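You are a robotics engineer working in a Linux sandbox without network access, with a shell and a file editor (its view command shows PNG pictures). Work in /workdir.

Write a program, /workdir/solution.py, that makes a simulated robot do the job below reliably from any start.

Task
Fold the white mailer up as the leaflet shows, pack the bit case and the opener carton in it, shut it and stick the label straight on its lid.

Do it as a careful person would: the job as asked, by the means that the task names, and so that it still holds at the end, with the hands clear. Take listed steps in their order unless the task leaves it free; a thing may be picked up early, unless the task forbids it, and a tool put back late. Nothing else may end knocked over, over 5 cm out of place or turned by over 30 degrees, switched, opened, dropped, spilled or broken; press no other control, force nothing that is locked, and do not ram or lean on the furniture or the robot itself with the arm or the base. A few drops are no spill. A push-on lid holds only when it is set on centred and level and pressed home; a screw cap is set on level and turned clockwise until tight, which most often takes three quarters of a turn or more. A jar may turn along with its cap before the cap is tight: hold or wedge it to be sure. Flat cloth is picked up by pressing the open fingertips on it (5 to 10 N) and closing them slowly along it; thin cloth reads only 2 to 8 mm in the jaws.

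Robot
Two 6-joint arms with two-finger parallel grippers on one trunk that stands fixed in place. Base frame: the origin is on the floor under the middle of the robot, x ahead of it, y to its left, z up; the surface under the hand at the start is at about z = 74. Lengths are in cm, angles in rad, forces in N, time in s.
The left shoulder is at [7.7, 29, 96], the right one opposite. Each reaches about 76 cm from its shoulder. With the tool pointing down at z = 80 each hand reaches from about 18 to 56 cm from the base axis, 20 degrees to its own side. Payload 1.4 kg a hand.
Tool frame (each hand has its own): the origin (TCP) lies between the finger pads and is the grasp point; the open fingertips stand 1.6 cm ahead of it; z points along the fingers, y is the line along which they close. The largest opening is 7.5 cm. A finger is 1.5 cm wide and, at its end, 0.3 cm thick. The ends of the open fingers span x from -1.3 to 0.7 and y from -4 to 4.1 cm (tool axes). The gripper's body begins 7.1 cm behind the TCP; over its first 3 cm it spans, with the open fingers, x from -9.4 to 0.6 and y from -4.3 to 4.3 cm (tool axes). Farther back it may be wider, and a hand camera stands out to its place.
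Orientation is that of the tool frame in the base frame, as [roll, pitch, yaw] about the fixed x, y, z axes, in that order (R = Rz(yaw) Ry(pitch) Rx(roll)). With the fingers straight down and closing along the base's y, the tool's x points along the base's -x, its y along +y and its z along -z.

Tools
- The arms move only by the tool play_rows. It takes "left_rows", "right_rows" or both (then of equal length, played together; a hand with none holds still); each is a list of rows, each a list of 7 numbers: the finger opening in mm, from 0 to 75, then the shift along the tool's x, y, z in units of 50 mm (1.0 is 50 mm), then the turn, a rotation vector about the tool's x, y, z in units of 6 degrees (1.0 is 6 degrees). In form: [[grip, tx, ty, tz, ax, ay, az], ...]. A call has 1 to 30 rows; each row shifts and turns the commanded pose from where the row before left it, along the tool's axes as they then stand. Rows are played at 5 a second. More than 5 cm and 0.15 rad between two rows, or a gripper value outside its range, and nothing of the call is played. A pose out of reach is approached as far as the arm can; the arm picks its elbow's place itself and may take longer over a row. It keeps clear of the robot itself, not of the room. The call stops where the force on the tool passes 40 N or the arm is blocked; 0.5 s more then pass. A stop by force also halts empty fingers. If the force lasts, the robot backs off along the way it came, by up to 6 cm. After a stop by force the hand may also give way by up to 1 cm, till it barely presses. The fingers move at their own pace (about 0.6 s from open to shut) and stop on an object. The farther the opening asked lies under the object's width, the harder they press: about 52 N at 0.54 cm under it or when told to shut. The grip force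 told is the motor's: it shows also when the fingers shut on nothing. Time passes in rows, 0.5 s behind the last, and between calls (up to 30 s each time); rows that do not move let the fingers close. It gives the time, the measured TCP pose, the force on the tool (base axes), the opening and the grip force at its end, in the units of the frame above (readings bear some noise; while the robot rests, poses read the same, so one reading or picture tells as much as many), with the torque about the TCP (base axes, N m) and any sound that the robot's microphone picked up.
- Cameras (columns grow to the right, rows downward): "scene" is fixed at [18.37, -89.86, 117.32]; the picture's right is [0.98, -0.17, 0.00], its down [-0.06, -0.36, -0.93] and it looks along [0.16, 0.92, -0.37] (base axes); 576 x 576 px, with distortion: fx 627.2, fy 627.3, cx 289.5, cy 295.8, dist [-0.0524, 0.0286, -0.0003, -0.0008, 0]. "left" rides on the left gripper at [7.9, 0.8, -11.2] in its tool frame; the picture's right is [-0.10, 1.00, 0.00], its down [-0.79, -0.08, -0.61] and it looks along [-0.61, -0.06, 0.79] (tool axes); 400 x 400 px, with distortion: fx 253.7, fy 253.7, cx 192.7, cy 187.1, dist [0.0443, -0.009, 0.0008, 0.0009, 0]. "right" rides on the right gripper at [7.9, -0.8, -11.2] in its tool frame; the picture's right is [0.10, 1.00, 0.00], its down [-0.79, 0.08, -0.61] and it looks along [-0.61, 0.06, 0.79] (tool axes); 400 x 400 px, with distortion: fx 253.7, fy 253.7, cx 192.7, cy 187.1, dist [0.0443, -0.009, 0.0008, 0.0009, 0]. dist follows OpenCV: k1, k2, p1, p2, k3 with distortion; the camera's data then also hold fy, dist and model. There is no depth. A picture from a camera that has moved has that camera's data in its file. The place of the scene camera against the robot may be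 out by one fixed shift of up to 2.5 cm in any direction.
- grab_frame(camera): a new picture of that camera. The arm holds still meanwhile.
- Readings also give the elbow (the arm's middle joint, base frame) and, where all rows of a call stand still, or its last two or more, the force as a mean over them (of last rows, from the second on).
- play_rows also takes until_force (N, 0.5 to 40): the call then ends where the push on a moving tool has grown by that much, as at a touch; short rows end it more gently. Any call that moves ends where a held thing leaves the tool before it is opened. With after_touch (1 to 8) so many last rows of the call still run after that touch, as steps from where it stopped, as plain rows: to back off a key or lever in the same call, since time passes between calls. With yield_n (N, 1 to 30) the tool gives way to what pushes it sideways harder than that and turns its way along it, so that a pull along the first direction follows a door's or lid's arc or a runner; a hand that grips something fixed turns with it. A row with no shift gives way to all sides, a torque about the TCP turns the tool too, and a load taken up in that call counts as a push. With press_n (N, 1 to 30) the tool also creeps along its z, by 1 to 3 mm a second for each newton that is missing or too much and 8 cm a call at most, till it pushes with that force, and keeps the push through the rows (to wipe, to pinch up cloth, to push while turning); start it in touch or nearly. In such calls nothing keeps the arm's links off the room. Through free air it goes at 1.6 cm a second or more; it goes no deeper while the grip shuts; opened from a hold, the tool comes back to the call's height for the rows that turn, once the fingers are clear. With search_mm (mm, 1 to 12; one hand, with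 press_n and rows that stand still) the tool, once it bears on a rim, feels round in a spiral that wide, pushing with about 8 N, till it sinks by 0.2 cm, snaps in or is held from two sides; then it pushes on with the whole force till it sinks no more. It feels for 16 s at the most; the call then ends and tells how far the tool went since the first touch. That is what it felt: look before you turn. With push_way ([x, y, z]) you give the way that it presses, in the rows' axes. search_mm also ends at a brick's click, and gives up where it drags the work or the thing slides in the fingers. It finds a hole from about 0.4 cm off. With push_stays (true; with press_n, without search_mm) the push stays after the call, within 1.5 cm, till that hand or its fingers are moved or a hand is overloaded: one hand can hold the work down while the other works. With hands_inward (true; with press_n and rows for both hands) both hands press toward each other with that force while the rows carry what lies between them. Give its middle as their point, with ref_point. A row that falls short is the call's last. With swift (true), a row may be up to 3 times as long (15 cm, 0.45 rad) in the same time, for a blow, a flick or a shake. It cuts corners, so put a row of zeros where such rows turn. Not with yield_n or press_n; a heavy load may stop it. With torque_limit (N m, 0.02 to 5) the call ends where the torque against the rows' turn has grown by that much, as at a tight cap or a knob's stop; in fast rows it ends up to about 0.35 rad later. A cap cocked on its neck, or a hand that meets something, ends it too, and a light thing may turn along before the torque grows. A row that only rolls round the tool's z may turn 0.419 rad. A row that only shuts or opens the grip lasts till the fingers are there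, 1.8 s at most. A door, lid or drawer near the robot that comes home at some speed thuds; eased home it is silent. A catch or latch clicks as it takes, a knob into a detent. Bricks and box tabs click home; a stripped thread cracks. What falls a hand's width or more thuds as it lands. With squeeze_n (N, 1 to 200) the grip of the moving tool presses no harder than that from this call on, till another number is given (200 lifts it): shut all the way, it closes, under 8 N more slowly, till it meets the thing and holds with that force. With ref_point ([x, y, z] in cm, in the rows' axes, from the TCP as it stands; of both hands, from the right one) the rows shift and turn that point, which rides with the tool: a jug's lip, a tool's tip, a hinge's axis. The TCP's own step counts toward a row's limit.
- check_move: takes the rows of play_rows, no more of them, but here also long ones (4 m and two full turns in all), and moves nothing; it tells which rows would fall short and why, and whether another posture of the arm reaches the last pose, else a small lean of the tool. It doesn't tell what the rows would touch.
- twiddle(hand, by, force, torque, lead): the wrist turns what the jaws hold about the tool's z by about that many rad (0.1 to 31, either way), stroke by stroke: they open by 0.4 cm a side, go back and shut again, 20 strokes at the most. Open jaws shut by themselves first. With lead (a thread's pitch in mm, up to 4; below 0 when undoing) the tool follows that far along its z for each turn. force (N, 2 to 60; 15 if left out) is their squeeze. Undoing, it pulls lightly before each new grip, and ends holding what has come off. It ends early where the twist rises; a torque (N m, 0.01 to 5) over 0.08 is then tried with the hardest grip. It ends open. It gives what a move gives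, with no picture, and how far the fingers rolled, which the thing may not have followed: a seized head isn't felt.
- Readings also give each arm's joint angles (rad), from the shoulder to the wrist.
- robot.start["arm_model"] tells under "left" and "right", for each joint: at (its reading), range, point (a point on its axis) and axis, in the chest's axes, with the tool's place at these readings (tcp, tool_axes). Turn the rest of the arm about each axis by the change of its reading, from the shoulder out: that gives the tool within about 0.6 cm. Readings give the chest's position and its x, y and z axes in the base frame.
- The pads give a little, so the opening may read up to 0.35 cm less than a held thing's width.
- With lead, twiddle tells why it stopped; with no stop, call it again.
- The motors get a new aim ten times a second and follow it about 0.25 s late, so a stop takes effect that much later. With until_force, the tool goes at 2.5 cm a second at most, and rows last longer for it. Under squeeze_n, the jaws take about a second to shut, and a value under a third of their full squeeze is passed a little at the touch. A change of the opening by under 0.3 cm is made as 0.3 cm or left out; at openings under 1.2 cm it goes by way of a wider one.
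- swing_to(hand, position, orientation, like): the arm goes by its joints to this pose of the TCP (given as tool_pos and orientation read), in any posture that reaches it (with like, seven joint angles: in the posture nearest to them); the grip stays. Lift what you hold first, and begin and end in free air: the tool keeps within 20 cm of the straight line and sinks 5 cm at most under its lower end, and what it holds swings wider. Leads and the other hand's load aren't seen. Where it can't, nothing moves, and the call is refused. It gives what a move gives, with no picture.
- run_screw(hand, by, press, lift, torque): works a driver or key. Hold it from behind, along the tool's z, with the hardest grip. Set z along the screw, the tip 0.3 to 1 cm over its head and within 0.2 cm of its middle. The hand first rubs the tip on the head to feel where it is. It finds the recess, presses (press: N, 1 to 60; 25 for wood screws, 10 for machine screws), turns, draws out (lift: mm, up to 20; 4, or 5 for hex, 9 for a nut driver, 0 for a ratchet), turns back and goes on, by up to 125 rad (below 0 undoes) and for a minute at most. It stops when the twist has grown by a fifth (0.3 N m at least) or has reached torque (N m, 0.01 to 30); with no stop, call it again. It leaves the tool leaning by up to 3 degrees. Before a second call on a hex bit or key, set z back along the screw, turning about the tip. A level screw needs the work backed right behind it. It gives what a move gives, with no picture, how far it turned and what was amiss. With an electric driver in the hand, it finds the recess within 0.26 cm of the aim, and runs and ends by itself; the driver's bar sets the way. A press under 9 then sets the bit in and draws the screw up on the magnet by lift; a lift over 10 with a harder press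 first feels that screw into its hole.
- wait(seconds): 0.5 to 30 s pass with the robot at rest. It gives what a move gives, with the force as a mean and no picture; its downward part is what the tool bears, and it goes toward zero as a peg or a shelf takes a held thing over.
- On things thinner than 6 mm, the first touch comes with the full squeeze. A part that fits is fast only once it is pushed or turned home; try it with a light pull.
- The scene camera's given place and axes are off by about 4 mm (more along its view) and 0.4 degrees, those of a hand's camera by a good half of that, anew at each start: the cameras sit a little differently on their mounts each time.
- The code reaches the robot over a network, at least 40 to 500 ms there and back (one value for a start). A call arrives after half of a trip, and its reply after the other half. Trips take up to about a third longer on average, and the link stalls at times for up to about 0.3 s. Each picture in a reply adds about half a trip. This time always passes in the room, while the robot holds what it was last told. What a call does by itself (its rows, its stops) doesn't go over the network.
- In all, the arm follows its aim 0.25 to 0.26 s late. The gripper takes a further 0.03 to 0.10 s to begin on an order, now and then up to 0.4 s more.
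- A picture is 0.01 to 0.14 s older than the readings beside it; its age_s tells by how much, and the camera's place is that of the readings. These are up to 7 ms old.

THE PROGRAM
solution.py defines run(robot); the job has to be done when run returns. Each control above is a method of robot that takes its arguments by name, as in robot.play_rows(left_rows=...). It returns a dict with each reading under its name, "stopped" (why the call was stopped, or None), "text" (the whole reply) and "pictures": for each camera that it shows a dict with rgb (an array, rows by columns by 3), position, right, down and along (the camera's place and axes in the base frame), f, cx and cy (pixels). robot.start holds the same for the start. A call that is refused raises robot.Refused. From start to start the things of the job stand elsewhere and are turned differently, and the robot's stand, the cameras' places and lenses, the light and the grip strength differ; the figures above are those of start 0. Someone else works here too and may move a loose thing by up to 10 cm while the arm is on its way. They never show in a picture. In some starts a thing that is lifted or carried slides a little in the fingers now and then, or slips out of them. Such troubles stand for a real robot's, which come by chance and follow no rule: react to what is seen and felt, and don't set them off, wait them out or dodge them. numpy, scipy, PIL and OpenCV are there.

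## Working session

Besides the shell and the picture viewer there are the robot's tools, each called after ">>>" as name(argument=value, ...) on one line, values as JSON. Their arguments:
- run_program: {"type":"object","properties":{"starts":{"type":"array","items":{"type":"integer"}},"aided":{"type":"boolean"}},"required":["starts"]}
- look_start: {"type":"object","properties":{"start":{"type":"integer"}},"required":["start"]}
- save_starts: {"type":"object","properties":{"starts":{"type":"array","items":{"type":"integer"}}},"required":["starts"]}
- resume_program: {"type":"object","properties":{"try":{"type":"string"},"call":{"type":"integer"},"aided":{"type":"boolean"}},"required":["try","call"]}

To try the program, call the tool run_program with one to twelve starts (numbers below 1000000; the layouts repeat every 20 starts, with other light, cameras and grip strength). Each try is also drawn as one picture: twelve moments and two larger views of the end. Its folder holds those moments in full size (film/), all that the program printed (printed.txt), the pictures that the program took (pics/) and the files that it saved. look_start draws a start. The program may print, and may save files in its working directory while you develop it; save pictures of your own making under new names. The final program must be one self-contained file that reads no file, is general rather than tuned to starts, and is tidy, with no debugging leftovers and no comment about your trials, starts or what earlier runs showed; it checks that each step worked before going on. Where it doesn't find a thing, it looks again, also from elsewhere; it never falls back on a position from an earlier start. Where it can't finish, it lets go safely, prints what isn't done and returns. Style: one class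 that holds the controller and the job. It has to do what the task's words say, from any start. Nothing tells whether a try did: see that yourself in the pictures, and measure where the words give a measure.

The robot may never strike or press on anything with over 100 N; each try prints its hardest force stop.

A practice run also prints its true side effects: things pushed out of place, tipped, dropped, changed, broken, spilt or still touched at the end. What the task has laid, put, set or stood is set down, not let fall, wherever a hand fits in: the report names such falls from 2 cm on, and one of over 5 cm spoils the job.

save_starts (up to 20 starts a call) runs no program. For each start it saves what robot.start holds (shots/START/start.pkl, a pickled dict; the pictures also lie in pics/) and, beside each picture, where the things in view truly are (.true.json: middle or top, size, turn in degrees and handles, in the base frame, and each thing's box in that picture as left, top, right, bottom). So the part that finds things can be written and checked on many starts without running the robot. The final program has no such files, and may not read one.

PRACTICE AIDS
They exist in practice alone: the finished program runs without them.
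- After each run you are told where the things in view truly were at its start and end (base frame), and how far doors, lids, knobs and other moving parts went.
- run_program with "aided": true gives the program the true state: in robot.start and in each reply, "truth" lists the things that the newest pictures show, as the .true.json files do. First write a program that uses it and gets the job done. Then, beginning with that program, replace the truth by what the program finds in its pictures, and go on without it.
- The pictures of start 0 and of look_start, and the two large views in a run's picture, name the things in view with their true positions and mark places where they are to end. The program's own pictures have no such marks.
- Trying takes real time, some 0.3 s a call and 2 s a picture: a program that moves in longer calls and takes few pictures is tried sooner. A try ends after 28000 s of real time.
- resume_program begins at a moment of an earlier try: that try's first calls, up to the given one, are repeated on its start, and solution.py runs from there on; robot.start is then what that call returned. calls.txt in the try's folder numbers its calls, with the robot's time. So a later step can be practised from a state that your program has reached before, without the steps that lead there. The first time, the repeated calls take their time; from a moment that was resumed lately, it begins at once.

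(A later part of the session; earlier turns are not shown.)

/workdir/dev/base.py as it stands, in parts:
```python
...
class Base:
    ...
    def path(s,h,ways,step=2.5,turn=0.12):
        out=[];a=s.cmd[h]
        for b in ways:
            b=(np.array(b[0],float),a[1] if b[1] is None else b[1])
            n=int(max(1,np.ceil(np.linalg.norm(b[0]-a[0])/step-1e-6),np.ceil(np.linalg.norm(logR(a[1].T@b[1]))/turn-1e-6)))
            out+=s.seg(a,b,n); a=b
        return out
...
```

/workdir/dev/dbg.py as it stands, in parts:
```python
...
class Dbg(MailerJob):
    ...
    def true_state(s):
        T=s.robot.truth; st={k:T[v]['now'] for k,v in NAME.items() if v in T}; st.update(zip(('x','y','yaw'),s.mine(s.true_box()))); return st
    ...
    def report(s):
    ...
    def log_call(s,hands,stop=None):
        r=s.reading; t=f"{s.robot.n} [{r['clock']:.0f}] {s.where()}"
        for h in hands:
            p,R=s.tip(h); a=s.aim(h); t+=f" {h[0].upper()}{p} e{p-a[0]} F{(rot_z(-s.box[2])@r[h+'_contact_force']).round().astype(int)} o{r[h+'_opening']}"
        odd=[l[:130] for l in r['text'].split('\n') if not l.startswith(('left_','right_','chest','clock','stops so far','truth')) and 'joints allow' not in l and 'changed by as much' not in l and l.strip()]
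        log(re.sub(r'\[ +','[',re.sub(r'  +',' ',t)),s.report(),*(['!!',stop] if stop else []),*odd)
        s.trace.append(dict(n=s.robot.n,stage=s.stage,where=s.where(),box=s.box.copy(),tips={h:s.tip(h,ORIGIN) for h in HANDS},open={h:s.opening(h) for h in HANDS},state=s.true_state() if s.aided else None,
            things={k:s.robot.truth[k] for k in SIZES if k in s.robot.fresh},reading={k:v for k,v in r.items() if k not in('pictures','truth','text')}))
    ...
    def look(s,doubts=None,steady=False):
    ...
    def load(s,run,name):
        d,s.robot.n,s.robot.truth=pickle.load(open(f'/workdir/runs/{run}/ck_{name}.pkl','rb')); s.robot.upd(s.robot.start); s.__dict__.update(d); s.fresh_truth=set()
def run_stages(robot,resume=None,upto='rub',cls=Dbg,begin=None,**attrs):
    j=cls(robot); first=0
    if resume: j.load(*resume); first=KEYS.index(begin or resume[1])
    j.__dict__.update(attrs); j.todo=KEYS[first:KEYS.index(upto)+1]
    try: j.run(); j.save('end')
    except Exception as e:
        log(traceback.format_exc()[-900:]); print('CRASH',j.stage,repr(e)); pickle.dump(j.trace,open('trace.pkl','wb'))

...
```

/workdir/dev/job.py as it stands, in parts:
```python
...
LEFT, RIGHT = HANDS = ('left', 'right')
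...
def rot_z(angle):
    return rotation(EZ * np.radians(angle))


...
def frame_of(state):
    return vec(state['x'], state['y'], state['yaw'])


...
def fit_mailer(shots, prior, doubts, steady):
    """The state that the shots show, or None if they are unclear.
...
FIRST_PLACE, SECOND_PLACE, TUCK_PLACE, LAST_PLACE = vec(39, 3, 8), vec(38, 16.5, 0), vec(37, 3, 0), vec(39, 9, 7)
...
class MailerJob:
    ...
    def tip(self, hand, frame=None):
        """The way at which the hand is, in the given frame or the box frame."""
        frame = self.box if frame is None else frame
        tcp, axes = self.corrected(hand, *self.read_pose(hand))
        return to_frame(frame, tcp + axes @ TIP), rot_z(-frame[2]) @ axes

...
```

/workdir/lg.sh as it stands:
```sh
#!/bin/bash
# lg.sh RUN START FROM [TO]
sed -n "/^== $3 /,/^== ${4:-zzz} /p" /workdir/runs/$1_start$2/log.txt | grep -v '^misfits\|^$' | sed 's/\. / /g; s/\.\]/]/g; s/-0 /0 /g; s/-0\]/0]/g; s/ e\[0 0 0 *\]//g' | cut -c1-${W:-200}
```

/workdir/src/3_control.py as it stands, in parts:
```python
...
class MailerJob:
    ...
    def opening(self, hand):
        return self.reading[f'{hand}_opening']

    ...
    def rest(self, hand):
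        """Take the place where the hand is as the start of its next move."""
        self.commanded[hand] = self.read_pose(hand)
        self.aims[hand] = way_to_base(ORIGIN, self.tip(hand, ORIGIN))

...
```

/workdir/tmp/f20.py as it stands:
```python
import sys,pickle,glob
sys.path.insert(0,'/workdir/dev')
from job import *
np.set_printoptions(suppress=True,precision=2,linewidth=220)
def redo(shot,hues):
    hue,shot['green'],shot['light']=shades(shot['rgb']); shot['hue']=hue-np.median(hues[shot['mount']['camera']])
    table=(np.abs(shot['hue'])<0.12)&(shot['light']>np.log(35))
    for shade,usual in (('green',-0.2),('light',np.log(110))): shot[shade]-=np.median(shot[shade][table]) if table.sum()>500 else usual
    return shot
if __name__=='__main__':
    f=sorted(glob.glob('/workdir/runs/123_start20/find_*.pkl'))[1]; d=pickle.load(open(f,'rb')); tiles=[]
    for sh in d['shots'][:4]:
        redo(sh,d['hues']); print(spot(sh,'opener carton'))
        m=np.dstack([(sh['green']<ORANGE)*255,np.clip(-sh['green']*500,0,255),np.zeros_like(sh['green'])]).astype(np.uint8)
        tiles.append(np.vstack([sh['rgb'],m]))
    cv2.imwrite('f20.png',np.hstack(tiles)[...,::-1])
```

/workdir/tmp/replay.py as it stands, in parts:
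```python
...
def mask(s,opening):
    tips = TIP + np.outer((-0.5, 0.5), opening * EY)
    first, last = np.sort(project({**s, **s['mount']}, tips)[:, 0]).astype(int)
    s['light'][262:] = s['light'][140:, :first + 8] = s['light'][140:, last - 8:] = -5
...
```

```bash
cd /workdir; W=200 ./lg.sh 132 207 front left | sed -n 12,36p;  W=200 ./lg.sh 132 208 front left | sed -n 18,36p; grep -h "fold_front_wall:14.. R.*front 1[3-6]" runs/1[23]*_start*/log.txt | sed 's/\. / /g; s/\.\]/]/g' | awk '{$1="";$2="";$3="";print}' | cut -c1-110 | tail -30
```

```text
181 [274] raise_front_wall:1428 L[7.3 6.7 12.5] e[0.2 0.2 -0.1] F[2 -1 2] o4.46 | front 38 back 93 Lwing 11 box[1.2 0.8 0 ]t3
182 [276] raise_front_wall:1429 R[-4.5 -4.8 3.8] e[0.9 0.2 0.4] F[-3 -2 19] o0.26 | front 86 back 91
183 [278] raise_front_wall:1430 L[7.3 15.6 15.1] e[0.2 0.1 -0.2] F[4 0 -1] o4.46 
184 [280] raise_front_wall:1432 L[-0.9 21 14.9] e[0.1 0 -0.1] F[4 0 1] o7.46 
187 LOOK raise_front_wall:1434 [41.3 4.1 8.6] w0.02 301/333 ERR [0.1 0 0 ] 
188 [284] fold_front_wall:1441 L[2.8 5.5 3.3] e[0.2 0 0.2] F[-3 1 2] o0.0 | box[-0.1  0.1  0 ]
189 [285] fold_front_wall:1442 L[2.7 5.5 2.2] e[0.1 0 0 ] F[0 0 3] o0.0 
190 [286] fold_front_wall:1442 L[2.6 5.7 0.5] e[0 0.2 0.3] F[-2 1 8] o0.0 | back 89
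191 [288] fold_front_wall:1442 L[2.1 5.9 0.1] e[-0.5 0.4 -0.4] F[-3 1 25] o0.0 
192 [289] fold_front_wall:1444 R[-5.6 -5.3 4.1] e[0 -0.3 0.1] F[-5 -6 2] o0.26 | front 88
193 [291] fold_front_wall:1445 R[-5.8 -5.4 4 ] e[-0.3 -0.4 0.1] F[0 0 1] o1.98 | front 77
194 [292] fold_front_wall:1446 R[-7.1 -5.2 4.1] e[-0.3 -0.2 -0.3] F[3 2 -2] o1.95 | front 60
195 [293] fold_front_wall:1447 R[-9.3 -5 6.9] e[0.1 0 -0.2] F[1 2 1] o1.95 | front 50
196 [295] fold_front_wall:1448 R[-9.9 -5.5 2.3] e[0.1 0 0.1] F[-2 -2 2] o0.0 
197 [299] fold_front_wall:1449 R[-3.1 -6.4 1.6] e[-2.1 -0.9 -1 ] F[-8 0 24] o0.0 | front 143 Lfe -14 Rfe -14
198 [306] fold_front_wall:1451 | front 147 Lfe -28 Rfe -28
199 [309] fold_front_wall:1452 R[-7.5 -5.4 4.7] e[-0.1 0.1 0 ] F[3 2 -2] o0.0 | front 86 Lfe -13 Rfe -13
200 [310] fold_front_wall:1454 R[-7.6 -4.3 8.5] e[0 0.2 0.2] F[2 2 -2] o0.0 
201 [312] take_front_wall:1460 R[-5.2 -4.5 8.8] e[0 0 0.2] F[-4 -2 1] o0.0 
202 [313] take_front_wall:1461 R[-5.2 -4.5 8.8] e[-0.1 0 0.2] F[0 0 0] o3.5 
203 [315] take_front_wall:1462 R[-5.2 -4.6 3.5] e[0.1 -0.1 0.2] F[-1 1 2] o3.5 
204 [316] take_front_wall:1463 R[-5.1 -4.6 3.3] e[0.2 -0.1 0 ] F[2 1 0] o0.23 | front 92
205 [317] take_front_wall:1464 R[-5.2 -4.7 3.1] e[0.1 -0.2 -0.2] F[-2 0 11] o0.23 
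206 [321] fold_front_wall:1456 L[0.3 15.7 12.7] e[-0.3 0.2 0 ] F[2 -3 0] o0.0 
== left call 206
177 [246] fold_front_wall:1442 L[2.7 5.6 2.1] e[0.1 0.1 0 ] F[-3 2 1] o0.0 
178 [248] fold_front_wall:1442 L[2.7 5.5 0.6] e[0.1 0 0.3] F[-2 3 8] o0.0 | back 87
179 [249] fold_front_wall:1442 L[2.7 5.8 0.3] e[0.1 0.3 -0.3] F[-3 4 26] o0.0 
180 [250] fold_front_wall:1444 R[-5.5 -5.1 4.1] e[0 -0.1 0.1] F[-5 -5 4] o0.25 | front 88
181 [251] fold_front_wall:1445 R[-5.9 -5.2 3.9] e[-0.3 -0.2 0 ] F[0 -1 0] o1.98 | front 76
182 [252] fold_front_wall:1446 R[-7.1 -5.3 4.2] e[-0.3 -0.3 -0.2] F[3 2 -2] o1.98 | front 60
183 [254] fold_front_wall:1447 R[-9.5 -5.1 6.9] e[-0.1 -0.1 -0.1] F[2 0 1] o1.95 | front 50
184 [255] fold_front_wall:1448 R[-9.8 -5.6 2.2] e[0.1 -0.1 0 ] F[-2 -1 3] o0.0 
185 [259] fold_front_wall:1449 R[-1.9 -5.9 2.1] e[-0.9 -0.4 -0.5] F[-10 -1 26] o0.0 | front 148 Lfe -29 Rfe -29
186 [266] fold_front_wall:1451 | front 158 Lfe -68 Rfe -68
187 [269] fold_front_wall:1452 R[-7.5 -5.3 4.7] e[-0.1 0.2 -0.1] F[4 2 -1] o0.0 | front 92 Lfe -37 Rfe -37
188 [270] fold_front_wall:1454 R[-7.4 -4.4 8.4] e[0.2 0.1 0 ] F[0 0 -2] o0.0 
189 [272] take_front_wall:1460 R[-5.1 -4.4 8.8] e[0 0.1 0.1] F[-5 -1 0] o0.0 
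190 [272] take_front_wall:1461 R[-5 -4.4 8.8] e[0.1 0.1 0.2] F[-4 -1 1] o3.5 
191 [274] take_front_wall:1462 R[-5.3 -4.5 3.4] e[0 0 0.1] F[1 0 1] o3.5 
192 [275] take_front_wall:1463 R[-5.2 -4.5 3.4] e[0.1 0 0.1] F[-3 -1 0] o0.25 
193 [276] take_front_wall:1464 R[-5.2 -4.7 3.2] e[0.1 -0.2 -0.1] F[2 0 13] o0.25 
194 [280] fold_front_wall:1456 L[0.6 15.4 12.7] e[0 -0.1 0.1] F[-3 0 0] o0.0 
== left call 194
   R[-2.5 -6.1 1.8] e[-1.5 -0.6 -0.8] F[-10 1 27] o0.0 | front 146 Lfe -23 Rfe -23
   R[-2.2 -6 2 ] e[-1.1 -0.5 -0.6] F[-10 -1 28] o0.0 | front 147 Lfe -27 Rfe -27
   R[-1.9 -5.8 2.1] e[-0.9 -0.3 -0.6] F[-8 0 27] o0.0 | front 149 Lfe -32 Rfe -32
   R[-2 -5.7 2 ] e[-1 -0.2 -0.6] F[-9 0 27] o0.0 | front 148 Lfe -27 Rfe -27
   R[-2.2 -5.9 2 ] e[-1.1 -0.4 -0.6] F[-9 0 26] o0.0 | front 147 Lfe -26 Rfe -26
   R[-2.3 -6.1 1.9] e[-1.2 -0.6 -0.7] F[-8 0 28] o0.0 | front 147 Lfe -26 Rfe -26
   R[-2 -5.8 2.1] e[-0.9 -0.3 -0.5] F[-8 0 26] o0.0 | front 148 Lfe -28 Rfe -28
   R[-2.1 -5.7 2 ] e[-1 -0.2 -0.6] F[-9 -1 28] o0.0 | front 148 Lfe -27 Rfe -27
   R[-2.2 -6 2 ] e[-1.2 -0.5 -0.6] F[-10 1 28] o0.0 | front 147 Lfe -26 Rfe -26
   R[-2.1 -5.9 2.1] e[-1.1 -0.4 -0.5] F[-9 0 27] o0.0 | front 147 Lfe -26 Rfe -26
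   R[-2.2 -5.9 1.9] e[-1.1 -0.4 -0.7] F[-10 -1 26] o0.0 | front 147 Lfe -25 Rfe -25
   R[-2 -5.8 2.2] e[-0.9 -0.3 -0.5] F[-11 -2 27] o0.0 | front 148 Lfe -29 Rfe -29
   R[-2 -5.8 2.1] e[-1 -0.3 -0.5] F[-9 0 26] o0.0 | front 148 Lfe -27 Rfe -27
   R[-2.4 -6 1.9] e[-1.3 -0.5 -0.7] F[-8 0 28] o0.0 | front 147 Lfe -24 Rfe -24
   R[-4 -6.8 1 ] e[-3 -1.3 -1.6] F[-10 -1 18] o0.0 | front 136 Lfe -3 Rfe -3
   R[-2.3 -5.9 1.9] e[-1.3 -0.4 -0.7] F[-9 -2 28] o0.0 | front 148 Lfe -28 Rfe -28
   R[-4.2 -7.1 1 ] e[-3.2 -1.6 -1.6] F[-11 1 17] o0.0 | front 136 Lfe -3 Rfe -3
   R[-2.4 -6.2 2 ] e[-1.4 -0.7 -0.6] F[-9 1 25] o0.0 | front 145 Lfe -20 Rfe -20
   R[-2 -5.8 2.1] e[-1 -0.3 -0.5] F[-8 -1 28] o0.0 | front 148 Lfe -28 Rfe -28
   R[-2.2 -6 2 ] e[-1.2 -0.5 -0.6] F[-10 1 27] o0.0 | front 147 Lfe -26 Rfe -26
   R[-2.4 -6.1 1.9] e[-1.3 -0.6 -0.7] F[-10 -2 28] o0.0 | front 146 Lfe -24 Rfe -24 Router -0
   R[-2 -5.7 2.1] e[-0.9 -0.2 -0.5] F[-8 -1 27] o0.0 | front 149 Lfe -31 Rfe -31
   R[-2 -5.8 2 ] e[-1 -0.3 -0.6] F[-8 1 29] o0.0 | front 148 Lfe -29 Rfe -29
   R[-2.1 -5.9 2.1] e[-1.1 -0.4 -0.5] F[-9 0 28] o0.0 | front 148 Lfe -27 Rfe -27
   R[-2.1 -5.8 2.1] e[-1.1 -0.3 -0.5] F[-8 -2 26] o0.0 | front 148 Lfe -28 Rfe -28
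   R[-1.8 -5.7 2.1] e[-0.8 -0.2 -0.5] F[-9 1 27] o0.0 | front 148 Lfe -28 Rfe -28
   R[-2.8 -6.2 1.7] e[-1.8 -0.7 -0.9] F[-10 -1 26] o0.0 | front 144 Lfe -17 Rfe -17
   R[-2.3 -6.3 1.9] e[-1.3 -0.8 -0.7] F[-9 1 26] o0.0 | front 147 Lfe -26 Rfe -26
   R[-3.1 -6.4 1.6] e[-2.1 -0.9 -1 ] F[-8 0 24] o0.0 | front 143 Lfe -14 Rfe -14
   R[-1.9 -5.9 2.1] e[-0.9 -0.4 -0.5] F[-10 -1 26] o0.0 | front 148 Lfe -29 Rfe -29
```

```bash
cd /workdir/runs/131_start201; sed -n 196,242p calls.txt | awk '{printf "%s:%s:%s ",$1,$2,substr($4,1,4)}'; cd /workdir; cat > solution.py <<'E'
import sys; sys.path.insert(0,'/workdir/dev')
from dbg import *
class X(Watch):
    watch=('fold_front_wall','raise_front_wall')
    first=True
    def raise_front_wall(s):
        if not s.first: return super().raise_front_wall()
        s.first=False
        s.grips={LEFT:75,RIGHT:0}
        for h in HANDS: s.rest(h)
        s.folds['front']=87; s.box=FIRST_PLACE+(1.2,0.3,0.5); s.look()
def run(robot): run_stages(robot,resume=('132_start201','front'),upto='front',cls=X)
E
```

```text
196:283.3:play 197:284.8:play 198:284.9:grab 199:285.1:grab 200:285.4:grab 201:286.6:play 202:287.7:play 203:290.8:play 204:291.7:play 205:293.4:play 206:294.7:play 207:296.3:play 208:297.7:play 209:299.1:play 210:300.5:play 211:301.8:play 212:304.5:play 213:306.0:play 214:308.2:play 215:308.4:grab 216:308.6:grab 217:308.9:grab 218:311.8:play 219:312.7:play 220:314.0:play 221:315.6:play 222:316.7:play 223:318.6:play 224:320.0:play 225:321.1:play 226:322.6:play 227:326.4:play 228:333.1:wait 229:336.6:play 230:337.8:play 231:339.3:play 232:340.8:play 233:342.5:play 234:343.5:play 235:344.6:play 236:348.1:play 237:349.4:play 238:351.2:play 239:352.8:play 240:352.9:grab 241:353.2:grab 242:353.4:grab 
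```

>>> resume_program(try="131_start201", call=214, aided=true)

```text
start 201: the program ran to its end; ended at 350 s after 35 calls; force stops 0; side effects: swap box front is still touched; picture: runs/133_start201/film.png
truly, at the start (base frame, cm): white mailer middle [26.1, -4.1, 74.1], turned -115.0 degrees; bit case middle [33.3, 34.1, 74.9], turned 139.0 degrees; white mailer inside top [26.4, -4.3, 74.3], turned -115.0 degrees; opener carton middle [43.6, 26.9, 74.9], turned 86.0 degrees; label middle [39.2, -40.0, 81.5], turned -74.0 degrees; white mailer back wall middle [33.8, -7.8, 74.1], turned to -0.0 degrees (shut 90.0, open 0.0); white mailer right back ear middle [28.8, -18.0, 74.1], turned to 0.0 degrees (shut 90.0, open 0.0); white mailer lid middle [41.4, -11.4, 74.1], turned to -0.0 degrees (shut 90.0, open 0.0); white mailer right lid wing middle [36.8, -20.9, 74.1], turned to 0.0 degrees (shut 90.0, open 0.0); white mailer left wall top middle [32.9, 10.3, 74.1], turned to 0.0 degrees (shut 90.0, open 0.0); white mailer right outer wall middle [20.7, -15.4, 74.1], turned to -0.0 degrees (shut 90.0, open 0.0); white mailer left outer wall middle [31.4, 7.2, 74.1], turned to -0.0 degrees (shut 90.0, open 0.0); white mailer left inner wall middle [34.4, 13.4, 74.1], turned to 0.0 degrees (shut 90.0, open 0.0); white mailer left front ear middle [23.3, 9.8, 74.1], turned to -0.0 degrees (shut 90.0, open 0.0); white mailer left back ear middle [38.5, 2.6, 74.1], turned to 0.0 degrees (shut 90.0, open 0.0); white mailer right wall top middle [19.2, -18.5, 74.1], turned to 0.0 degrees (shut 90.0, open 0.0)
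truly, at the end (base frame, cm): white mailer middle [43.5, 3.1, 74.1], turned -77.0 degrees; bit case middle [33.7, 39.4, 74.9], turned 179.0 degrees; white mailer inside top [43.9, 3.2, 74.3], turned -77.0 degrees; opener carton middle [50.5, 35.1, 74.9], turned 0.0 degrees; label middle [39.2, -40.0, 81.5], turned -74.0 degrees; white mailer front wall middle [38.2, 1.9, 77.3], turned to 88.3 degrees (shut 90.0, open 0.0); white mailer right front ear middle [40.8, -9.2, 77.2], turned to 1.1 degrees (shut 90.0, open 0.0); white mailer left lid wing middle [48.9, 15.1, 85.3], turned to 11.1 degrees (shut 90.0, open 0.0); white mailer right outer wall middle [46.4, -9.1, 74.2], turned to 0.0 degrees (shut 90.0, open 0.0); white mailer back wall middle [49.0, 4.4, 77.3], turned to 85.6 degrees (shut 90.0, open 0.0); white mailer left front ear middle [35.6, 12.9, 77.2], turned to 1.1 degrees (shut 90.0, open 0.0); white mailer left wall top middle [39.9, 18.7, 74.2], turned to 0.1 degrees (shut 90.0, open 0.0); white mailer left inner wall middle [39.1, 22.0, 74.2], turned to -0.0 degrees (shut 90.0, open 0.0); white mailer left back ear middle [48.0, 15.3, 77.0], turned to -39.2 degrees (shut 90.0, open 0.0); white mailer left outer wall middle [40.7, 15.3, 74.2], turned to 0.1 degrees (shut 90.0, open 0.0); white mailer right wall top middle [47.2, -12.5, 74.2], turned to 0.3 degrees (shut 90.0, open 0.0)
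truly, parts that move: white mailer back wall turns from 90 (shut) to 0 (open) degrees: -0 at the start, -0 to 162.4 on the way, 85.6 at the end; white mailer right back ear turns from 90 (shut) to 0 (open) degrees: 0 at the start, -76.4 to 0 on the way, -39.2 at the end; white mailer lid turns from 90 (shut) to 0 (open) degrees: -0 at the start, -53.9 to 21.6 on the way, -23.5 at the end; white mailer right lid wing turns from 90 (shut) to 0 (open) degrees: 0 at the start, 0 to 0 on the way, 0 at the end; white mailer left wall top turns from 90 (shut) to 0 (open) degrees: 0 at the start, 0 to 0.1 on the way, 0.1 at the end; white mailer right outer wall turns from 90 (shut) to 0 (open) degrees: -0 at the start, -0 to 1.8 on the way, 0 at the end; white mailer left outer wall turns from 90 (shut) to 0 (open) degrees: -0 at the start, -0 to 0.8 on the way, 0.1 at the end; white mailer left inner wall turns from 90 (shut) to 0 (open) degrees: 0 at the start, 0 to 0 on the way, -0 at the end
```

```bash
cd /workdir; cat runs/133_start201/log.txt | sed 's/\. / /g; s/\.\]/]/g' | cut -c1-200;  grep -h "fold_front_wall:14.. R.*front 13" runs/1[23]*_start*/log.txt -l
```

```text
== front call 258
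261 LOOK raise_front_wall:11 [42.4 3.8 9.2] front83 lid-23 w0.02 356/381 ERR [0.1 0.2 0.3] 
263 [312] fold_front_wall:1441 L[2.3 5.8 3.2] e[-0.3 0.3 0 ] F[-3 3 1] o0.0 | front 83 lid -23 box[-0.1 -0.1 -0.2]
265 [313] fold_front_wall:1442 L[2.5 5.5 2.1] e[-0.1 -0 -0 ] F[-2 2 1] o0.0 
267 [315] fold_front_wall:1442 L[2.7 5.4 0.5] e[0.1 -0.1 0.2] F[-2 2 7] o0.0 | back 88 Lwing 11
269 [317] fold_front_wall:1442 L[2.4 5.7 -0.2] e[-0.2 0.2 -0.6] F[-4 3 28] o0.0 
271 [318] fold_front_wall:1444 R[-6.3 -5.6 3.7] e[-0.7 -0.6 -0.2] F[-2 -8 28] o0.26 | front 88
273 [319] fold_front_wall:1445 R[-7.6 -5.9 2.6] e[-2.1 -0.9 -1.3] F[-1 -2 6] o2.0 | front 63
275 [320] fold_front_wall:1446 R[-8.8 -6 2.9] e[-2 -1 -1.6] F[4 2 -2] o1.95 | front 47
277 [322] fold_front_wall:1447 R[-10.9 -6 6.1] e[-1.5 -1 -1 ] F[2 1 -2] o1.95 
279 [324] fold_front_wall:1448 R[-11.4 -6.1 1.7] e[-1.4 -0.6 -0.5] F[-2 -1 0] o0.0 
281 [328] fold_front_wall:1449 R[-3.6 -8.1 -0 ] e[-2.6 -2.6 -2.7] F[-6 1 12] o0.0 | front 101 box[ 1.1 -0.6  6.8]
282 [335] fold_front_wall:1451 
284 [338] fold_front_wall:1452 R[-8.2 -5.9 4 ] e[-0.8 -0.4 -0.7] F[4 1 -2] o0.0 | front 58 back 86 box[ 1.3 -0.8  8 ]
286 [340] fold_front_wall:1454 R[-8.1 -4.8 7.6] e[-0.5 -0.3 -0.7] F[1 1 -2] o0.0 
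287 [341] take_front_wall:1460 R[-5.3 -4.7 8.5] e[-0.2 -0.2 -0.1] F[-4 -1 0] o0.0 
288 [343] take_front_wall:1461 R[-5.3 -4.7 8.6] e[-0.2 -0.2 -0.1] F[0 1 0] o3.5 
289 [344] take_front_wall:1462 R[-5.4 -4.4 3.4] e[-0.1 0.1 0 ] F[-1 0 2] o3.5 
290 [346] take_front_wall:1463 R[-4.2 -3.8 3.8] e[1.1 0.7 0.5] F[2 -1 9] o0.28 | front 89 box[ 1  -0.8  4.5]
291 [347] take_front_wall:1464 R[-4.3 -4 3.7] e[1 0.5 0.3] F[1 -1 19] o0.28 
293 [350] fold_front_wall:1456 L[0.7 15.3 12.5] e[0.1 -0.2 -0.1] F[4 -2 -1] o0.0 
== end call 293
runs/128_start87/log.txt
runs/130_start100/log.txt
```

```bash
cd /workdir; cat > solution.py <<'E'
import sys; sys.path.insert(0,'/workdir/dev')
from dbg import *
def run(robot):
    j=Dbg(robot); j.load('132_start201','front'); j.stage='x'
    r=j.reading; j.robot.grab_frame(camera='scene'); j.box=frame_of(j.true_state()); j.last={}
    print('box',j.box,[(h,j.tip(h)[0],(rot_z(-j.box[2])@r[h+'_contact_force']).round(),j.opening(h)) for h in HANDS],j.report(),r['text'][:0],r['stopped'])
E
```

```text
(no output)
```

>>> resume_program(try="131_start201", call=226, aided=true)

```text
start 201: the program ran to its end; ended at 323 s after 1 calls; force stops 0; side effects: swap box is still touched; picture: runs/134_start201/film.png
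truly, at the start (base frame, cm): white mailer middle [26.1, -4.1, 74.1], turned -115.0 degrees; bit case middle [33.3, 34.1, 74.9], turned 139.0 degrees; white mailer inside top [26.4, -4.3, 74.3], turned -115.0 degrees; opener carton middle [43.6, 26.9, 74.9], turned 86.0 degrees; label middle [39.2, -40.0, 81.5], turned -74.0 degrees; white mailer back wall middle [33.8, -7.8, 74.1], turned to -0.0 degrees (shut 90.0, open 0.0); white mailer right back ear middle [28.8, -18.0, 74.1], turned to 0.0 degrees (shut 90.0, open 0.0); white mailer lid middle [41.4, -11.4, 74.1], turned to -0.0 degrees (shut 90.0, open 0.0); white mailer right lid wing middle [36.8, -20.9, 74.1], turned to 0.0 degrees (shut 90.0, open 0.0); white mailer left wall top middle [32.9, 10.3, 74.1], turned to 0.0 degrees (shut 90.0, open 0.0); white mailer right outer wall middle [20.7, -15.4, 74.1], turned to -0.0 degrees (shut 90.0, open 0.0); white mailer left outer wall middle [31.4, 7.2, 74.1], turned to -0.0 degrees (shut 90.0, open 0.0); white mailer left inner wall middle [34.4, 13.4, 74.1], turned to 0.0 degrees (shut 90.0, open 0.0); white mailer left front ear middle [23.3, 9.8, 74.1], turned to -0.0 degrees (shut 90.0, open 0.0); white mailer left back ear middle [38.5, 2.6, 74.1], turned to 0.0 degrees (shut 90.0, open 0.0); white mailer right wall top middle [19.2, -18.5, 74.1], turned to 0.0 degrees (shut 90.0, open 0.0)
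truly, at the end (base frame, cm): white mailer middle [42.2, 3.6, 74.1], turned -81.0 degrees; bit case middle [33.7, 39.4, 74.9], turned 179.0 degrees; white mailer inside top [42.6, 3.6, 74.3], turned -81.0 degrees; opener carton middle [50.5, 35.1, 74.9], turned 0.0 degrees; label middle [39.2, -40.0, 81.5], turned -74.0 degrees; white mailer left back ear middle [47.5, 15.4, 77.1], turned to -39.2 degrees (shut 90.0, open 0.0); white mailer left outer wall middle [40.2, 15.9, 74.2], turned to 0.0 degrees (shut 90.0, open 0.0); white mailer right front ear middle [36.8, -8.8, 76.5], turned to 1.1 degrees (shut 90.0, open 0.0); white mailer front wall middle [34.9, 2.4, 76.5], turned to 49.0 degrees (shut 90.0, open 0.0); white mailer back wall middle [47.7, 4.4, 77.3], turned to 87.2 degrees (shut 90.0, open 0.0); white mailer left wall top middle [39.7, 19.3, 74.2], turned to 0.1 degrees (shut 90.0, open 0.0); white mailer left front ear middle [33.2, 13.6, 76.5], turned to 1.1 degrees (shut 90.0, open 0.0); white mailer left lid wing middle [48.0, 15.1, 85.4], turned to 11.3 degrees (shut 90.0, open 0.0); white mailer lid middle [50.1, 4.8, 85.2], turned to -22.9 degrees (shut 90.0, open 0.0); white mailer left inner wall middle [39.1, 22.7, 74.2], turned to -0.0 degrees (shut 90.0, open 0.0); white mailer right outer wall middle [44.2, -8.8, 74.2], turned to 0.4 degrees (shut 90.0, open 0.0)
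truly, parts that move: white mailer back wall turns from 90 (shut) to 0 (open) degrees: -0 at the start, -0 to 93.3 on the way, 87.2 at the end; white mailer right back ear turns from 90 (shut) to 0 (open) degrees: 0 at the start, -39.2 to 0 on the way, -39.2 at the end; white mailer lid turns from 90 (shut) to 0 (open) degrees: -0 at the start, -22.9 to -0 on the way, -22.9 at the end; white mailer right lid wing turns from 90 (shut) to 0 (open) degrees: 0 at the start, 0 to 0 on the way, 0 at the end; white mailer left wall top turns from 90 (shut) to 0 (open) degrees: 0 at the start, 0 to 0.1 on the way, 0.1 at the end; white mailer right outer wall turns from 90 (shut) to 0 (open) degrees: -0 at the start, -0 to 0.4 on the way, 0.4 at the end; white mailer left outer wall turns from 90 (shut) to 0 (open) degrees: -0 at the start, -0 to -0 on the way, 0 at the end; white mailer left inner wall turns from 90 (shut) to 0 (open) degrees: 0 at the start, 0 to 0 on the way, -0 at the end
box [42.3  3.7  8.9] [('left', array([ 2.6,  5.8, -0.1]), array([-5.,  4., 27.]), 0.0), ('right', array([-9.8, -5.2,  2.3]), array([-1., -2.,  2.]), 0.0)] | front 49 back 87 lid -23 Lbe -39 Lwing 11 Rbe? -40  None
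```

>>> resume_program(try="131_start201", call=227, aided=true)

```text
start 201: the program ran to its end; ended at 327 s after 1 calls; force stops 0; side effects: swap box is still touched; swap box front is still touched; swap box left dust is still touched; picture: runs/135_start201/film.png
truly, at the start (base frame, cm): white mailer middle [26.1, -4.1, 74.1], turned -115.0 degrees; bit case middle [33.3, 34.1, 74.9], turned 139.0 degrees; white mailer inside top [26.4, -4.3, 74.3], turned -115.0 degrees; opener carton middle [43.6, 26.9, 74.9], turned 86.0 degrees; label middle [39.2, -40.0, 81.5], turned -74.0 degrees; white mailer back wall middle [33.8, -7.8, 74.1], turned to -0.0 degrees (shut 90.0, open 0.0); white mailer right back ear middle [28.8, -18.0, 74.1], turned to 0.0 degrees (shut 90.0, open 0.0); white mailer lid middle [41.4, -11.4, 74.1], turned to -0.0 degrees (shut 90.0, open 0.0); white mailer right lid wing middle [36.8, -20.9, 74.1], turned to 0.0 degrees (shut 90.0, open 0.0); white mailer left wall top middle [32.9, 10.3, 74.1], turned to 0.0 degrees (shut 90.0, open 0.0); white mailer right outer wall middle [20.7, -15.4, 74.1], turned to -0.0 degrees (shut 90.0, open 0.0); white mailer left outer wall middle [31.4, 7.2, 74.1], turned to -0.0 degrees (shut 90.0, open 0.0); white mailer left inner wall middle [34.4, 13.4, 74.1], turned to 0.0 degrees (shut 90.0, open 0.0); white mailer left front ear middle [23.3, 9.8, 74.1], turned to -0.0 degrees (shut 90.0, open 0.0); white mailer left back ear middle [38.5, 2.6, 74.1], turned to 0.0 degrees (shut 90.0, open 0.0); white mailer right wall top middle [19.2, -18.5, 74.1], turned to 0.0 degrees (shut 90.0, open 0.0)
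truly, at the end (base frame, cm): white mailer middle [43.9, 3.2, 74.1], turned -71.0 degrees; bit case middle [33.7, 39.4, 74.9], turned 179.0 degrees; opener carton middle [50.5, 35.1, 74.9], turned 0.0 degrees; label middle [39.2, -40.0, 81.5], turned -74.0 degrees; white mailer right front ear middle [43.0, -9.1, 77.1], turned to 1.1 degrees (shut 90.0, open 0.0); white mailer left back ear middle [47.3, 15.8, 77.0], turned to -39.2 degrees (shut 90.0, open 0.0); white mailer left outer wall middle [39.9, 15.1, 74.2], turned to 0.0 degrees (shut 90.0, open 0.0); white mailer front wall middle [39.3, 1.7, 77.2], turned to 99.8 degrees (shut 90.0, open 0.0); white mailer back wall middle [49.3, 5.0, 77.3], turned to 85.2 degrees (shut 90.0, open 0.0); white mailer right outer wall middle [47.9, -8.6, 74.2], turned to 0.0 degrees (shut 90.0, open 0.0); white mailer left front ear middle [35.7, 12.4, 77.1], turned to 1.1 degrees (shut 90.0, open 0.0); white mailer left wall top middle [38.8, 18.4, 74.2], turned to 0.1 degrees (shut 90.0, open 0.0); white mailer right wall top middle [49.1, -11.9, 74.2], turned to 0.3 degrees (shut 90.0, open 0.0); white mailer left lid wing middle [48.2, 15.7, 85.3], turned to 11.1 degrees (shut 90.0, open 0.0); white mailer lid middle [51.9, 5.9, 85.1], turned to -23.3 degrees (shut 90.0, open 0.0); white mailer left inner wall middle [37.7, 21.6, 74.2], turned to -0.0 degrees (shut 90.0, open 0.0)
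truly, parts that move: white mailer back wall turns from 90 (shut) to 0 (open) degrees: -0 at the start, -0 to 87.2 on the way, 85.2 at the end; white mailer right back ear turns from 90 (shut) to 0 (open) degrees: 0 at the start, 0 to 0 on the way, 0 at the end; white mailer lid turns from 90 (shut) to 0 (open) degrees: -0 at the start, -23.3 to -0 on the way, -23.3 at the end; white mailer right lid wing turns from 90 (shut) to 0 (open) degrees: 0 at the start, 0 to 0 on the way, 0 at the end; white mailer left wall top turns from 90 (shut) to 0 (open) degrees: 0 at the start, 0 to 0.1 on the way, 0.1 at the end; white mailer right outer wall turns from 90 (shut) to 0 (open) degrees: -0 at the start, -0 to 0.4 on the way, 0 at the end; white mailer left outer wall turns from 90 (shut) to 0 (open) degrees: -0 at the start, -0 to -0 on the way, 0 at the end; white mailer left inner wall turns from 90 (shut) to 0 (open) degrees: 0 at the start, 0 to 0 on the way, -0 at the end
box [44.   3.3 18.5] [('left', array([2.5, 5.9, 0.1]), array([-4.,  4., 26.]), 0.0), ('right', array([-5.5, -6.3,  0.1]), array([-5.,  0.,  4.]), 0.0)] | front 100 back 85 lid -23 Lbe -39 Lwing 11 Rbe? -40  None
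```

```bash
cd /workdir; for r in 128_start87 130_start100; do grep -A3 "fold_front_wall:14.. R.*front 13" runs/$r/log.txt | sed 's/\. / /g; s/\.\]/]/g' | cut -c1-200; grep "^left \|^right " runs/$r/log.txt | tail -2 | cut -c1-60; done; for f in runs/1[23]*_start*/log.txt; do a=$(grep -h "fold_front_wall:14.. R.*front 1[3-6]" $f | sed 's/\. / /g; s/\.\]/]/g' | sed 's/.*e\[/e[/; s/o0.0//; s/Lfe.*Rfe//' | head -1); b=$(grep "^right " $f | tail -1 | cut -c7-40); c=$(grep "LOOK raise_front_wall" $f | head -1 | awk '{print $4,$5,$6}'); [ -n "$a" ] && echo "${f:5:13} $a $c $b"; done | sort -k2 | tail -42
```

```text
186 [352] fold_front_wall:1444 R[-4 -6.8 1 ] e[-3 -1.3 -1.6] F[-10 -1 18] o0.0 | front 136 Lfe -3 Rfe -3
187 [359] fold_front_wall:1446 
188 [363] fold_front_wall:1447 R[-7.6 -5.4 4.7] e[-0.1 0.1 -0 ] F[4 2 -3] o0.0 | front 80 back 88 Lfe -1 Rfe -1 box[ 0.5 -0.2  2.1]
189 [364] fold_front_wall:1449 R[-7.7 -4.5 8.2] e[-0.1 0 -0.1] F[0 1 -3] o0.0 
left [-0.5 -0.   0.6  2.9 -1.9 -0. ] [-0.2 -0.7 -1.6  0.2  0
right [-0.5 -0.1  0.7 -0.5 -2.2  1. ] [ 0.5  0.9  0.1 -0.8 -
200 [282] fold_front_wall:1444 R[-4.2 -7.1 1 ] e[-3.2 -1.6 -1.6] F[-11 1 17] o0.0 | front 136 Lfe -3 Rfe -3
201 [288] fold_front_wall:1446 
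202 [291] fold_front_wall:1447 R[-7.4 -5.4 4.8] e[0 0.1 0.1] F[2 2 0] o0.0 | front 80 back 88 Lfe -1 Rfe -1 box[ 0.5 -0.2  2.3]
203 [293] fold_front_wall:1449 R[-7.5 -4.6 8.4] e[0.1 -0.1 0.1] F[1 2 -3] o0.0 
left [-0.1  0.2  0.2  1.3  1.8  1.1] [ 0.1  0.1  0.6  0.5 -0
right [ 0.  -0.  -0.   3.5  0.2 -2.2] [-0.5 -0.7  0.6  0.   
128_start77/l e[-1 -0.2 -0.6] F[-9 -1 28]  | front 148  -27 [40.8 4.1 9.2] [-0.4  0.3  0.2  1.6 -2.3 -3.3] [-
126_start77/l e[-1 -0.2 -0.6] F[-9 0 27]  | front 148  -27 [41.5 5.1 8.4] [-0.4  0.2  0.3  1.6 -2.3 -3.3] [-
124_start32/l e[-1 -0.2 -0.8] F[-11 -1 28]  | front 149  -31 [41. 4.9 8.9] [ 0.  -0.2  0.3 -1.8  0.3  1.8] [-
124_start35/l e[-1 -0.3 -0.5] F[-10 -1 26]  | front 147  -25 [40.9 3.7 7.1] [-0.4 -0.2  0.6 -2.1 -1.9 -3.3] [ 
130_start106/ e[-1 -0.3 -0.5] F[-8 -1 28]  | front 148  -28 [41.4 3.6 9.7] [-0.3  0.2  0.1  1.  -1.1 -2.1] [-
124_start47/l e[-1 -0.3 -0.5] F[-8 0 26]  | front 149  -30 Router -0 [41.2 3.5 9.6] [-0.4 -0.1  0.5 -0.3 -2.2  0.9] [ 
123_start22/l e[-1 -0.3 -0.5] F[-9 -1 26]  | front 148  -27 [41.6 3.7 9.2] [-0.4  0.   0.1 -3.2 -2.3  3.1] [-
123_start27/l e[-1 -0.3 -0.5] F[-9 0 25]  | front 148  -28 [41.8 4. 9.1] [-0.4 -0.2  0.6 -0.4 -2.1  1.3] [ 
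128_start85/l e[-1 -0.3 -0.5] F[-9 0 26]  | front 148  -27 [41.1 4.7 12.3] [ 0.   0.1  0.4 -1.6  1.5 -0.3] [-
130_start111/ e[-1 -0.3 -0.6] F[-8 1 29]  | front 148  -29 [41. 3.4 8.6] [-0.3 -0.1  0.4  1.1 -1.2 -1.8] [-
124_start39/l e[-1 -0.4 -0.6] F[-9 0 28]  | front 149  -30 [41.7 3.9 9. [-0.1 -0.4  0.8  0.4  0.3  3.2] [-
123_start21/l e[-1 -0.4 -0.7] F[-9 0 25]  | front 148  -28 [41.1 3.5 8.2] [-0.1 -0.2  0.1  0.   0.6 -0.8] [ 
123_start23/l e[-1 -0.5 -0.6] F[-10 2 26]  | front 148  -28 [41.3 3.6 8.5] [ 0.1 -0.1  0.5  3.3  1.8 -1.3] [-
126_start43/l e[-1 -0.6 -0.7] F[-8 0 28]  | front 148  -27 [40.5 4.7 11.4] [ 0.  -0.2  0.4  3.4  1.9 -1.1] [ 
130_start113/ e[-1.1 -0.3 -0.5] F[-8 -2 26]  | front 148  -28 [40.2 3.8 9.4] [ 0.  -0.1  0.4  2.5 -0.6 -2.2] [-
123_start24/l e[-1.1 -0.3 -0.5] F[-9 0 28]  | front 148  -27 [41.2 4.2 9.1] [-0.2 -0.1  0.5 -4.1 -1.3 -1.3] [ 
126_start32/l e[-1.1 -0.3 -0.6] F[-9 0 28]  | front 149  -30 [40.2 4.2 8.5] [ 0.  -0.2  0.3 -1.8  0.3  1.7] [-
128_start81/l e[-1.1 -0.4 -0.5] F[-9 0 27]  | front 147  -26 [39.8 5.2 11.7] [-0.  -0.1  0.2 -0.   0.5 -0.7] [ 
130_start112/ e[-1.1 -0.4 -0.5] F[-9 0 28]  | front 148  -27 [40.4 5.1 12.3] [ 0.1 -0.2  0.4 -1.9  0.3  1.8] [ 
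128_start33/l e[-1.1 -0.4 -0.6] F[-9 0 26]  | front 147  -26 [41. 4.1 9.1] [-0.1 -0.1  0.5  2.5 -0.7 -1.6] [-
128_start82/l e[-1.1 -0.4 -0.7] F[-10 -1 26]  | front 147  -25 [42.9 4.9 10. [-0.4 -0.1  0.1 -3.  -2.3  3. ] [-
123_start28/l e[-1.1 -0.4 -0.7] F[-10 1 28]  | front 146  -23 box[ 0.1 -0.3  1.5] [41.7 3.6 8. [ 0.3 -0.3  0.3 -0.1  2.8 -0.6] [-
126_start72/l e[-1.1 -0.5 -0.6] F[-10 -1 28]  | front 147  -27 [40.3 4.6 10.5] [ 0.  -0.2  0.4 -1.9  0.3  1.8] [ 
126_start41/l e[-1.2 -0.4 -0.6] F[-9 0 28]  | front 148  -27 [40.6 4.2 9.4] [-0.  -0.2  0.   0.1  0.5 -0.9] [ 
130_start108/ e[-1.2 -0.5 -0.6] F[-10 1 27]  | front 147  -26 [40.7 5.2 12.4] [ 0.2 -0.2  0.3 -0.1  2.9 -1.1] [-
128_start80/l e[-1.2 -0.5 -0.6] F[-10 1 28]  | front 147  -26 [41.2 4.6 9.8] [-0.1  0.  -0.1  3.4  0.1 -2.1] [ 
124_start51/l e[-1.2 -0.6 -0.7] F[-10 -1 28]  | front 147  -25 [41.1 3.9 7.1] [-0.2 -0.1  0.3  1.2 -1.1 -2. ] [-
128_start53/l e[-1.2 -0.6 -0.7] F[-8 0 28]  | front 147  -26 [40.7 4.1 9.2] [ 0.  -0.1  0.3  2.7 -0.6 -2. ] [ 
128_start97/l e[-1.3 -0.4 -0.7] F[-9 -2 28]  | front 148  -28 [41.1 3.7 9.3] [-0.5  0.3  0.3  1.6 -2.3 -3.2] [-
128_start86/l e[-1.3 -0.5 -0.7] F[-8 0 28]  | front 147  -24 [40.7 5. 10.9] [-0.4  0.1  0.3  1.  -1.2 -2. ] [-
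124_start33/l e[-1.3 -0.5 -0.7] F[-9 -2 24]  | front 146  -22 [40.7 3.9 8.9] [-0.  -0.2  0.5  2.5 -0.7 -1.6] [-
124_start37/l e[-1.3 -0.5 -0.7] F[-9 -2 27]  | front 147  -24 Router -0 [40. 4.7 10. [-0.4  0.3  0.2  1.7 -2.3 -3.2] [ 
124_start46/l e[-1.3 -0.5 -0.8] F[-8 0 27]  | front 148  -27 [42.2 4.2 8. [-0.5  0.1  0.2  1.  -1.2 -2.3] [-
130_start109/ e[-1.3 -0.6 -0.7] F[-10 -2 28]  | front 146  -24 Router -0 [40.8 4.1 9.9] [-0.6 -0.4  0.8 -0.8 -1.4 -2. ] [ 
130_start118/ e[-1.3 -0.8 -0.7] F[-9 1 26]  | front 147  -26 [40.2 4.9 12. [-0.  -0.1  0.7  1.5  1.5 -4.6] [-
130_start105/ e[-1.4 -0.7 -0.6] F[-9 1 25]  | front 145  -20 [40.5 4.7 11.2] [ 0.1  0.2  0.4 -1.8  1.6 -0.2] [-
126_start63/l e[-1.5 -0.6 -0.8] F[-10 1 27]  | front 146  -23 [40.9 4.4 9.8] [ 0.1 -0.2  0.4  3.4  1.9 -1.5] [ 
126_start33/l e[-1.6 -0.7 -0.8] F[-10 -1 26]  | front 145  -21 [40.6 3.7 8.3] [-0.1 -0.1  0.5  2.5 -0.7 -1.6] [-
130_start117/ e[-1.8 -0.7 -0.9] F[-10 -1 26]  | front 144  -17 [40.1 5.2 12. [-0.5  0.3  0.3  1.7 -2.3 -3.2] [-
132_start207/ e[-2.1 -0.9 -1 ] F[-8 0 24]  | front 143  -14 [41.3 4.1 8.6] [-0.5 -0.2  0.7 -0.4 -2.2  1. ] [ 
128_start87/l e[-3 -1.3 -1.6] F[-10 -1 18]  | front 136  -3 [40.2 5.1 11.4] [-0.5 -0.1  0.7 -0.5 -2.2  1. ] [ 
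130_start100/ e[-3.2 -1.6 -1.6] F[-11 1 17]  | front 136  -3 [41.2 3.9 8.7] [ 0.  -0.  -0.   3.5  0.2 -2.2] [-
```

```bash
cd /workdir/tmp; grep -c "out of reach" ../runs/13[02]_start*/log.txt | tr '\n' ' '; echo; grep -h "out of reach" ../runs/1{28,30}_start*/log.txt | awk '{print $3}' | sort | uniq -c | sort -rn | head -20; cat > rp2.py <<'E'
from replay import *
D=pickle.load(open('/workdir/runs/132_start201/look_278.pkl','rb'))
for n in (303,332):
  for doubts in ({'front':range(0,110,12)},{'front':range(0,110,12),'right front ear':(-38,0)},{}):
    st=dict(D['result']); st.update({'x':44,'y':2,'yaw':9,'front':92,'right front ear':-38,'left front ear':85,'left back ear':85})
    S=[load('131_start201',n+i,c,D) for i,c in enumerate(('left','right','scene'))]; mask(S[0],7.5); mask(S[1],7.5)
    r=fit_mailer(S,st,doubts,False)
    print(n,list(doubts),r and frame_of(r),r and {k:round(v) for k,v in r.items() if k in('front','back','lid','left front ear','right front ear','left outer')})
E
python3 rp2.py
```

```text
../runs/130_start100/log.txt:1 ../runs/130_start105/log.txt:0 ../runs/130_start106/log.txt:0 ../runs/130_start108/log.txt:0 ../runs/130_start109/log.txt:0 ../runs/130_start110/log.txt:0 ../runs/130_start111/log.txt:0 ../runs/130_start112/log.txt:1 ../runs/130_start113/log.txt:0 ../runs/130_start114/log.txt:7 ../runs/130_start117/log.txt:1 ../runs/130_start118/log.txt:0 ../runs/132_start201/log.txt:53 ../runs/132_start207/log.txt:0 ../runs/132_start208/log.txt:0 
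     12 lay_label:1843
      8 slide:1274
      6 look_flat:1115
      4 lay_label:1844
      2 square_blank:1891
      2 square_blank:1878
      1 swing_lid:1733
303 ['front'] [45.92  0.6  12.12] {'front': 93, 'back': 81, 'lid': -26, 'left front ear': 84, 'left outer': 0, 'right front ear': -37}
303 ['front', 'right front ear'] [45.95  0.57 12.47] {'front': 54, 'back': 81, 'lid': -25, 'left front ear': 82, 'left outer': 0, 'right front ear': 0}
303 [] [45.92  0.6  12.12] {'front': 93, 'back': 81, 'lid': -26, 'left front ear': 84, 'left outer': 0, 'right front ear': -37}
332 ['front'] [45.92  0.75 12.43] {'front': 89, 'back': 82, 'lid': -24, 'left front ear': 83, 'left outer': 0, 'right front ear': -37}
332 ['front', 'right front ear'] [45.92  0.75 12.43] {'front': 89, 'back': 82, 'lid': -24, 'left front ear': 83, 'left outer': 0, 'right front ear': -37}
332 [] [45.97  0.65 12.48] {'front': 91, 'back': 81, 'lid': -23, 'left front ear': 83, 'left outer': 0, 'right front ear': -40}
```

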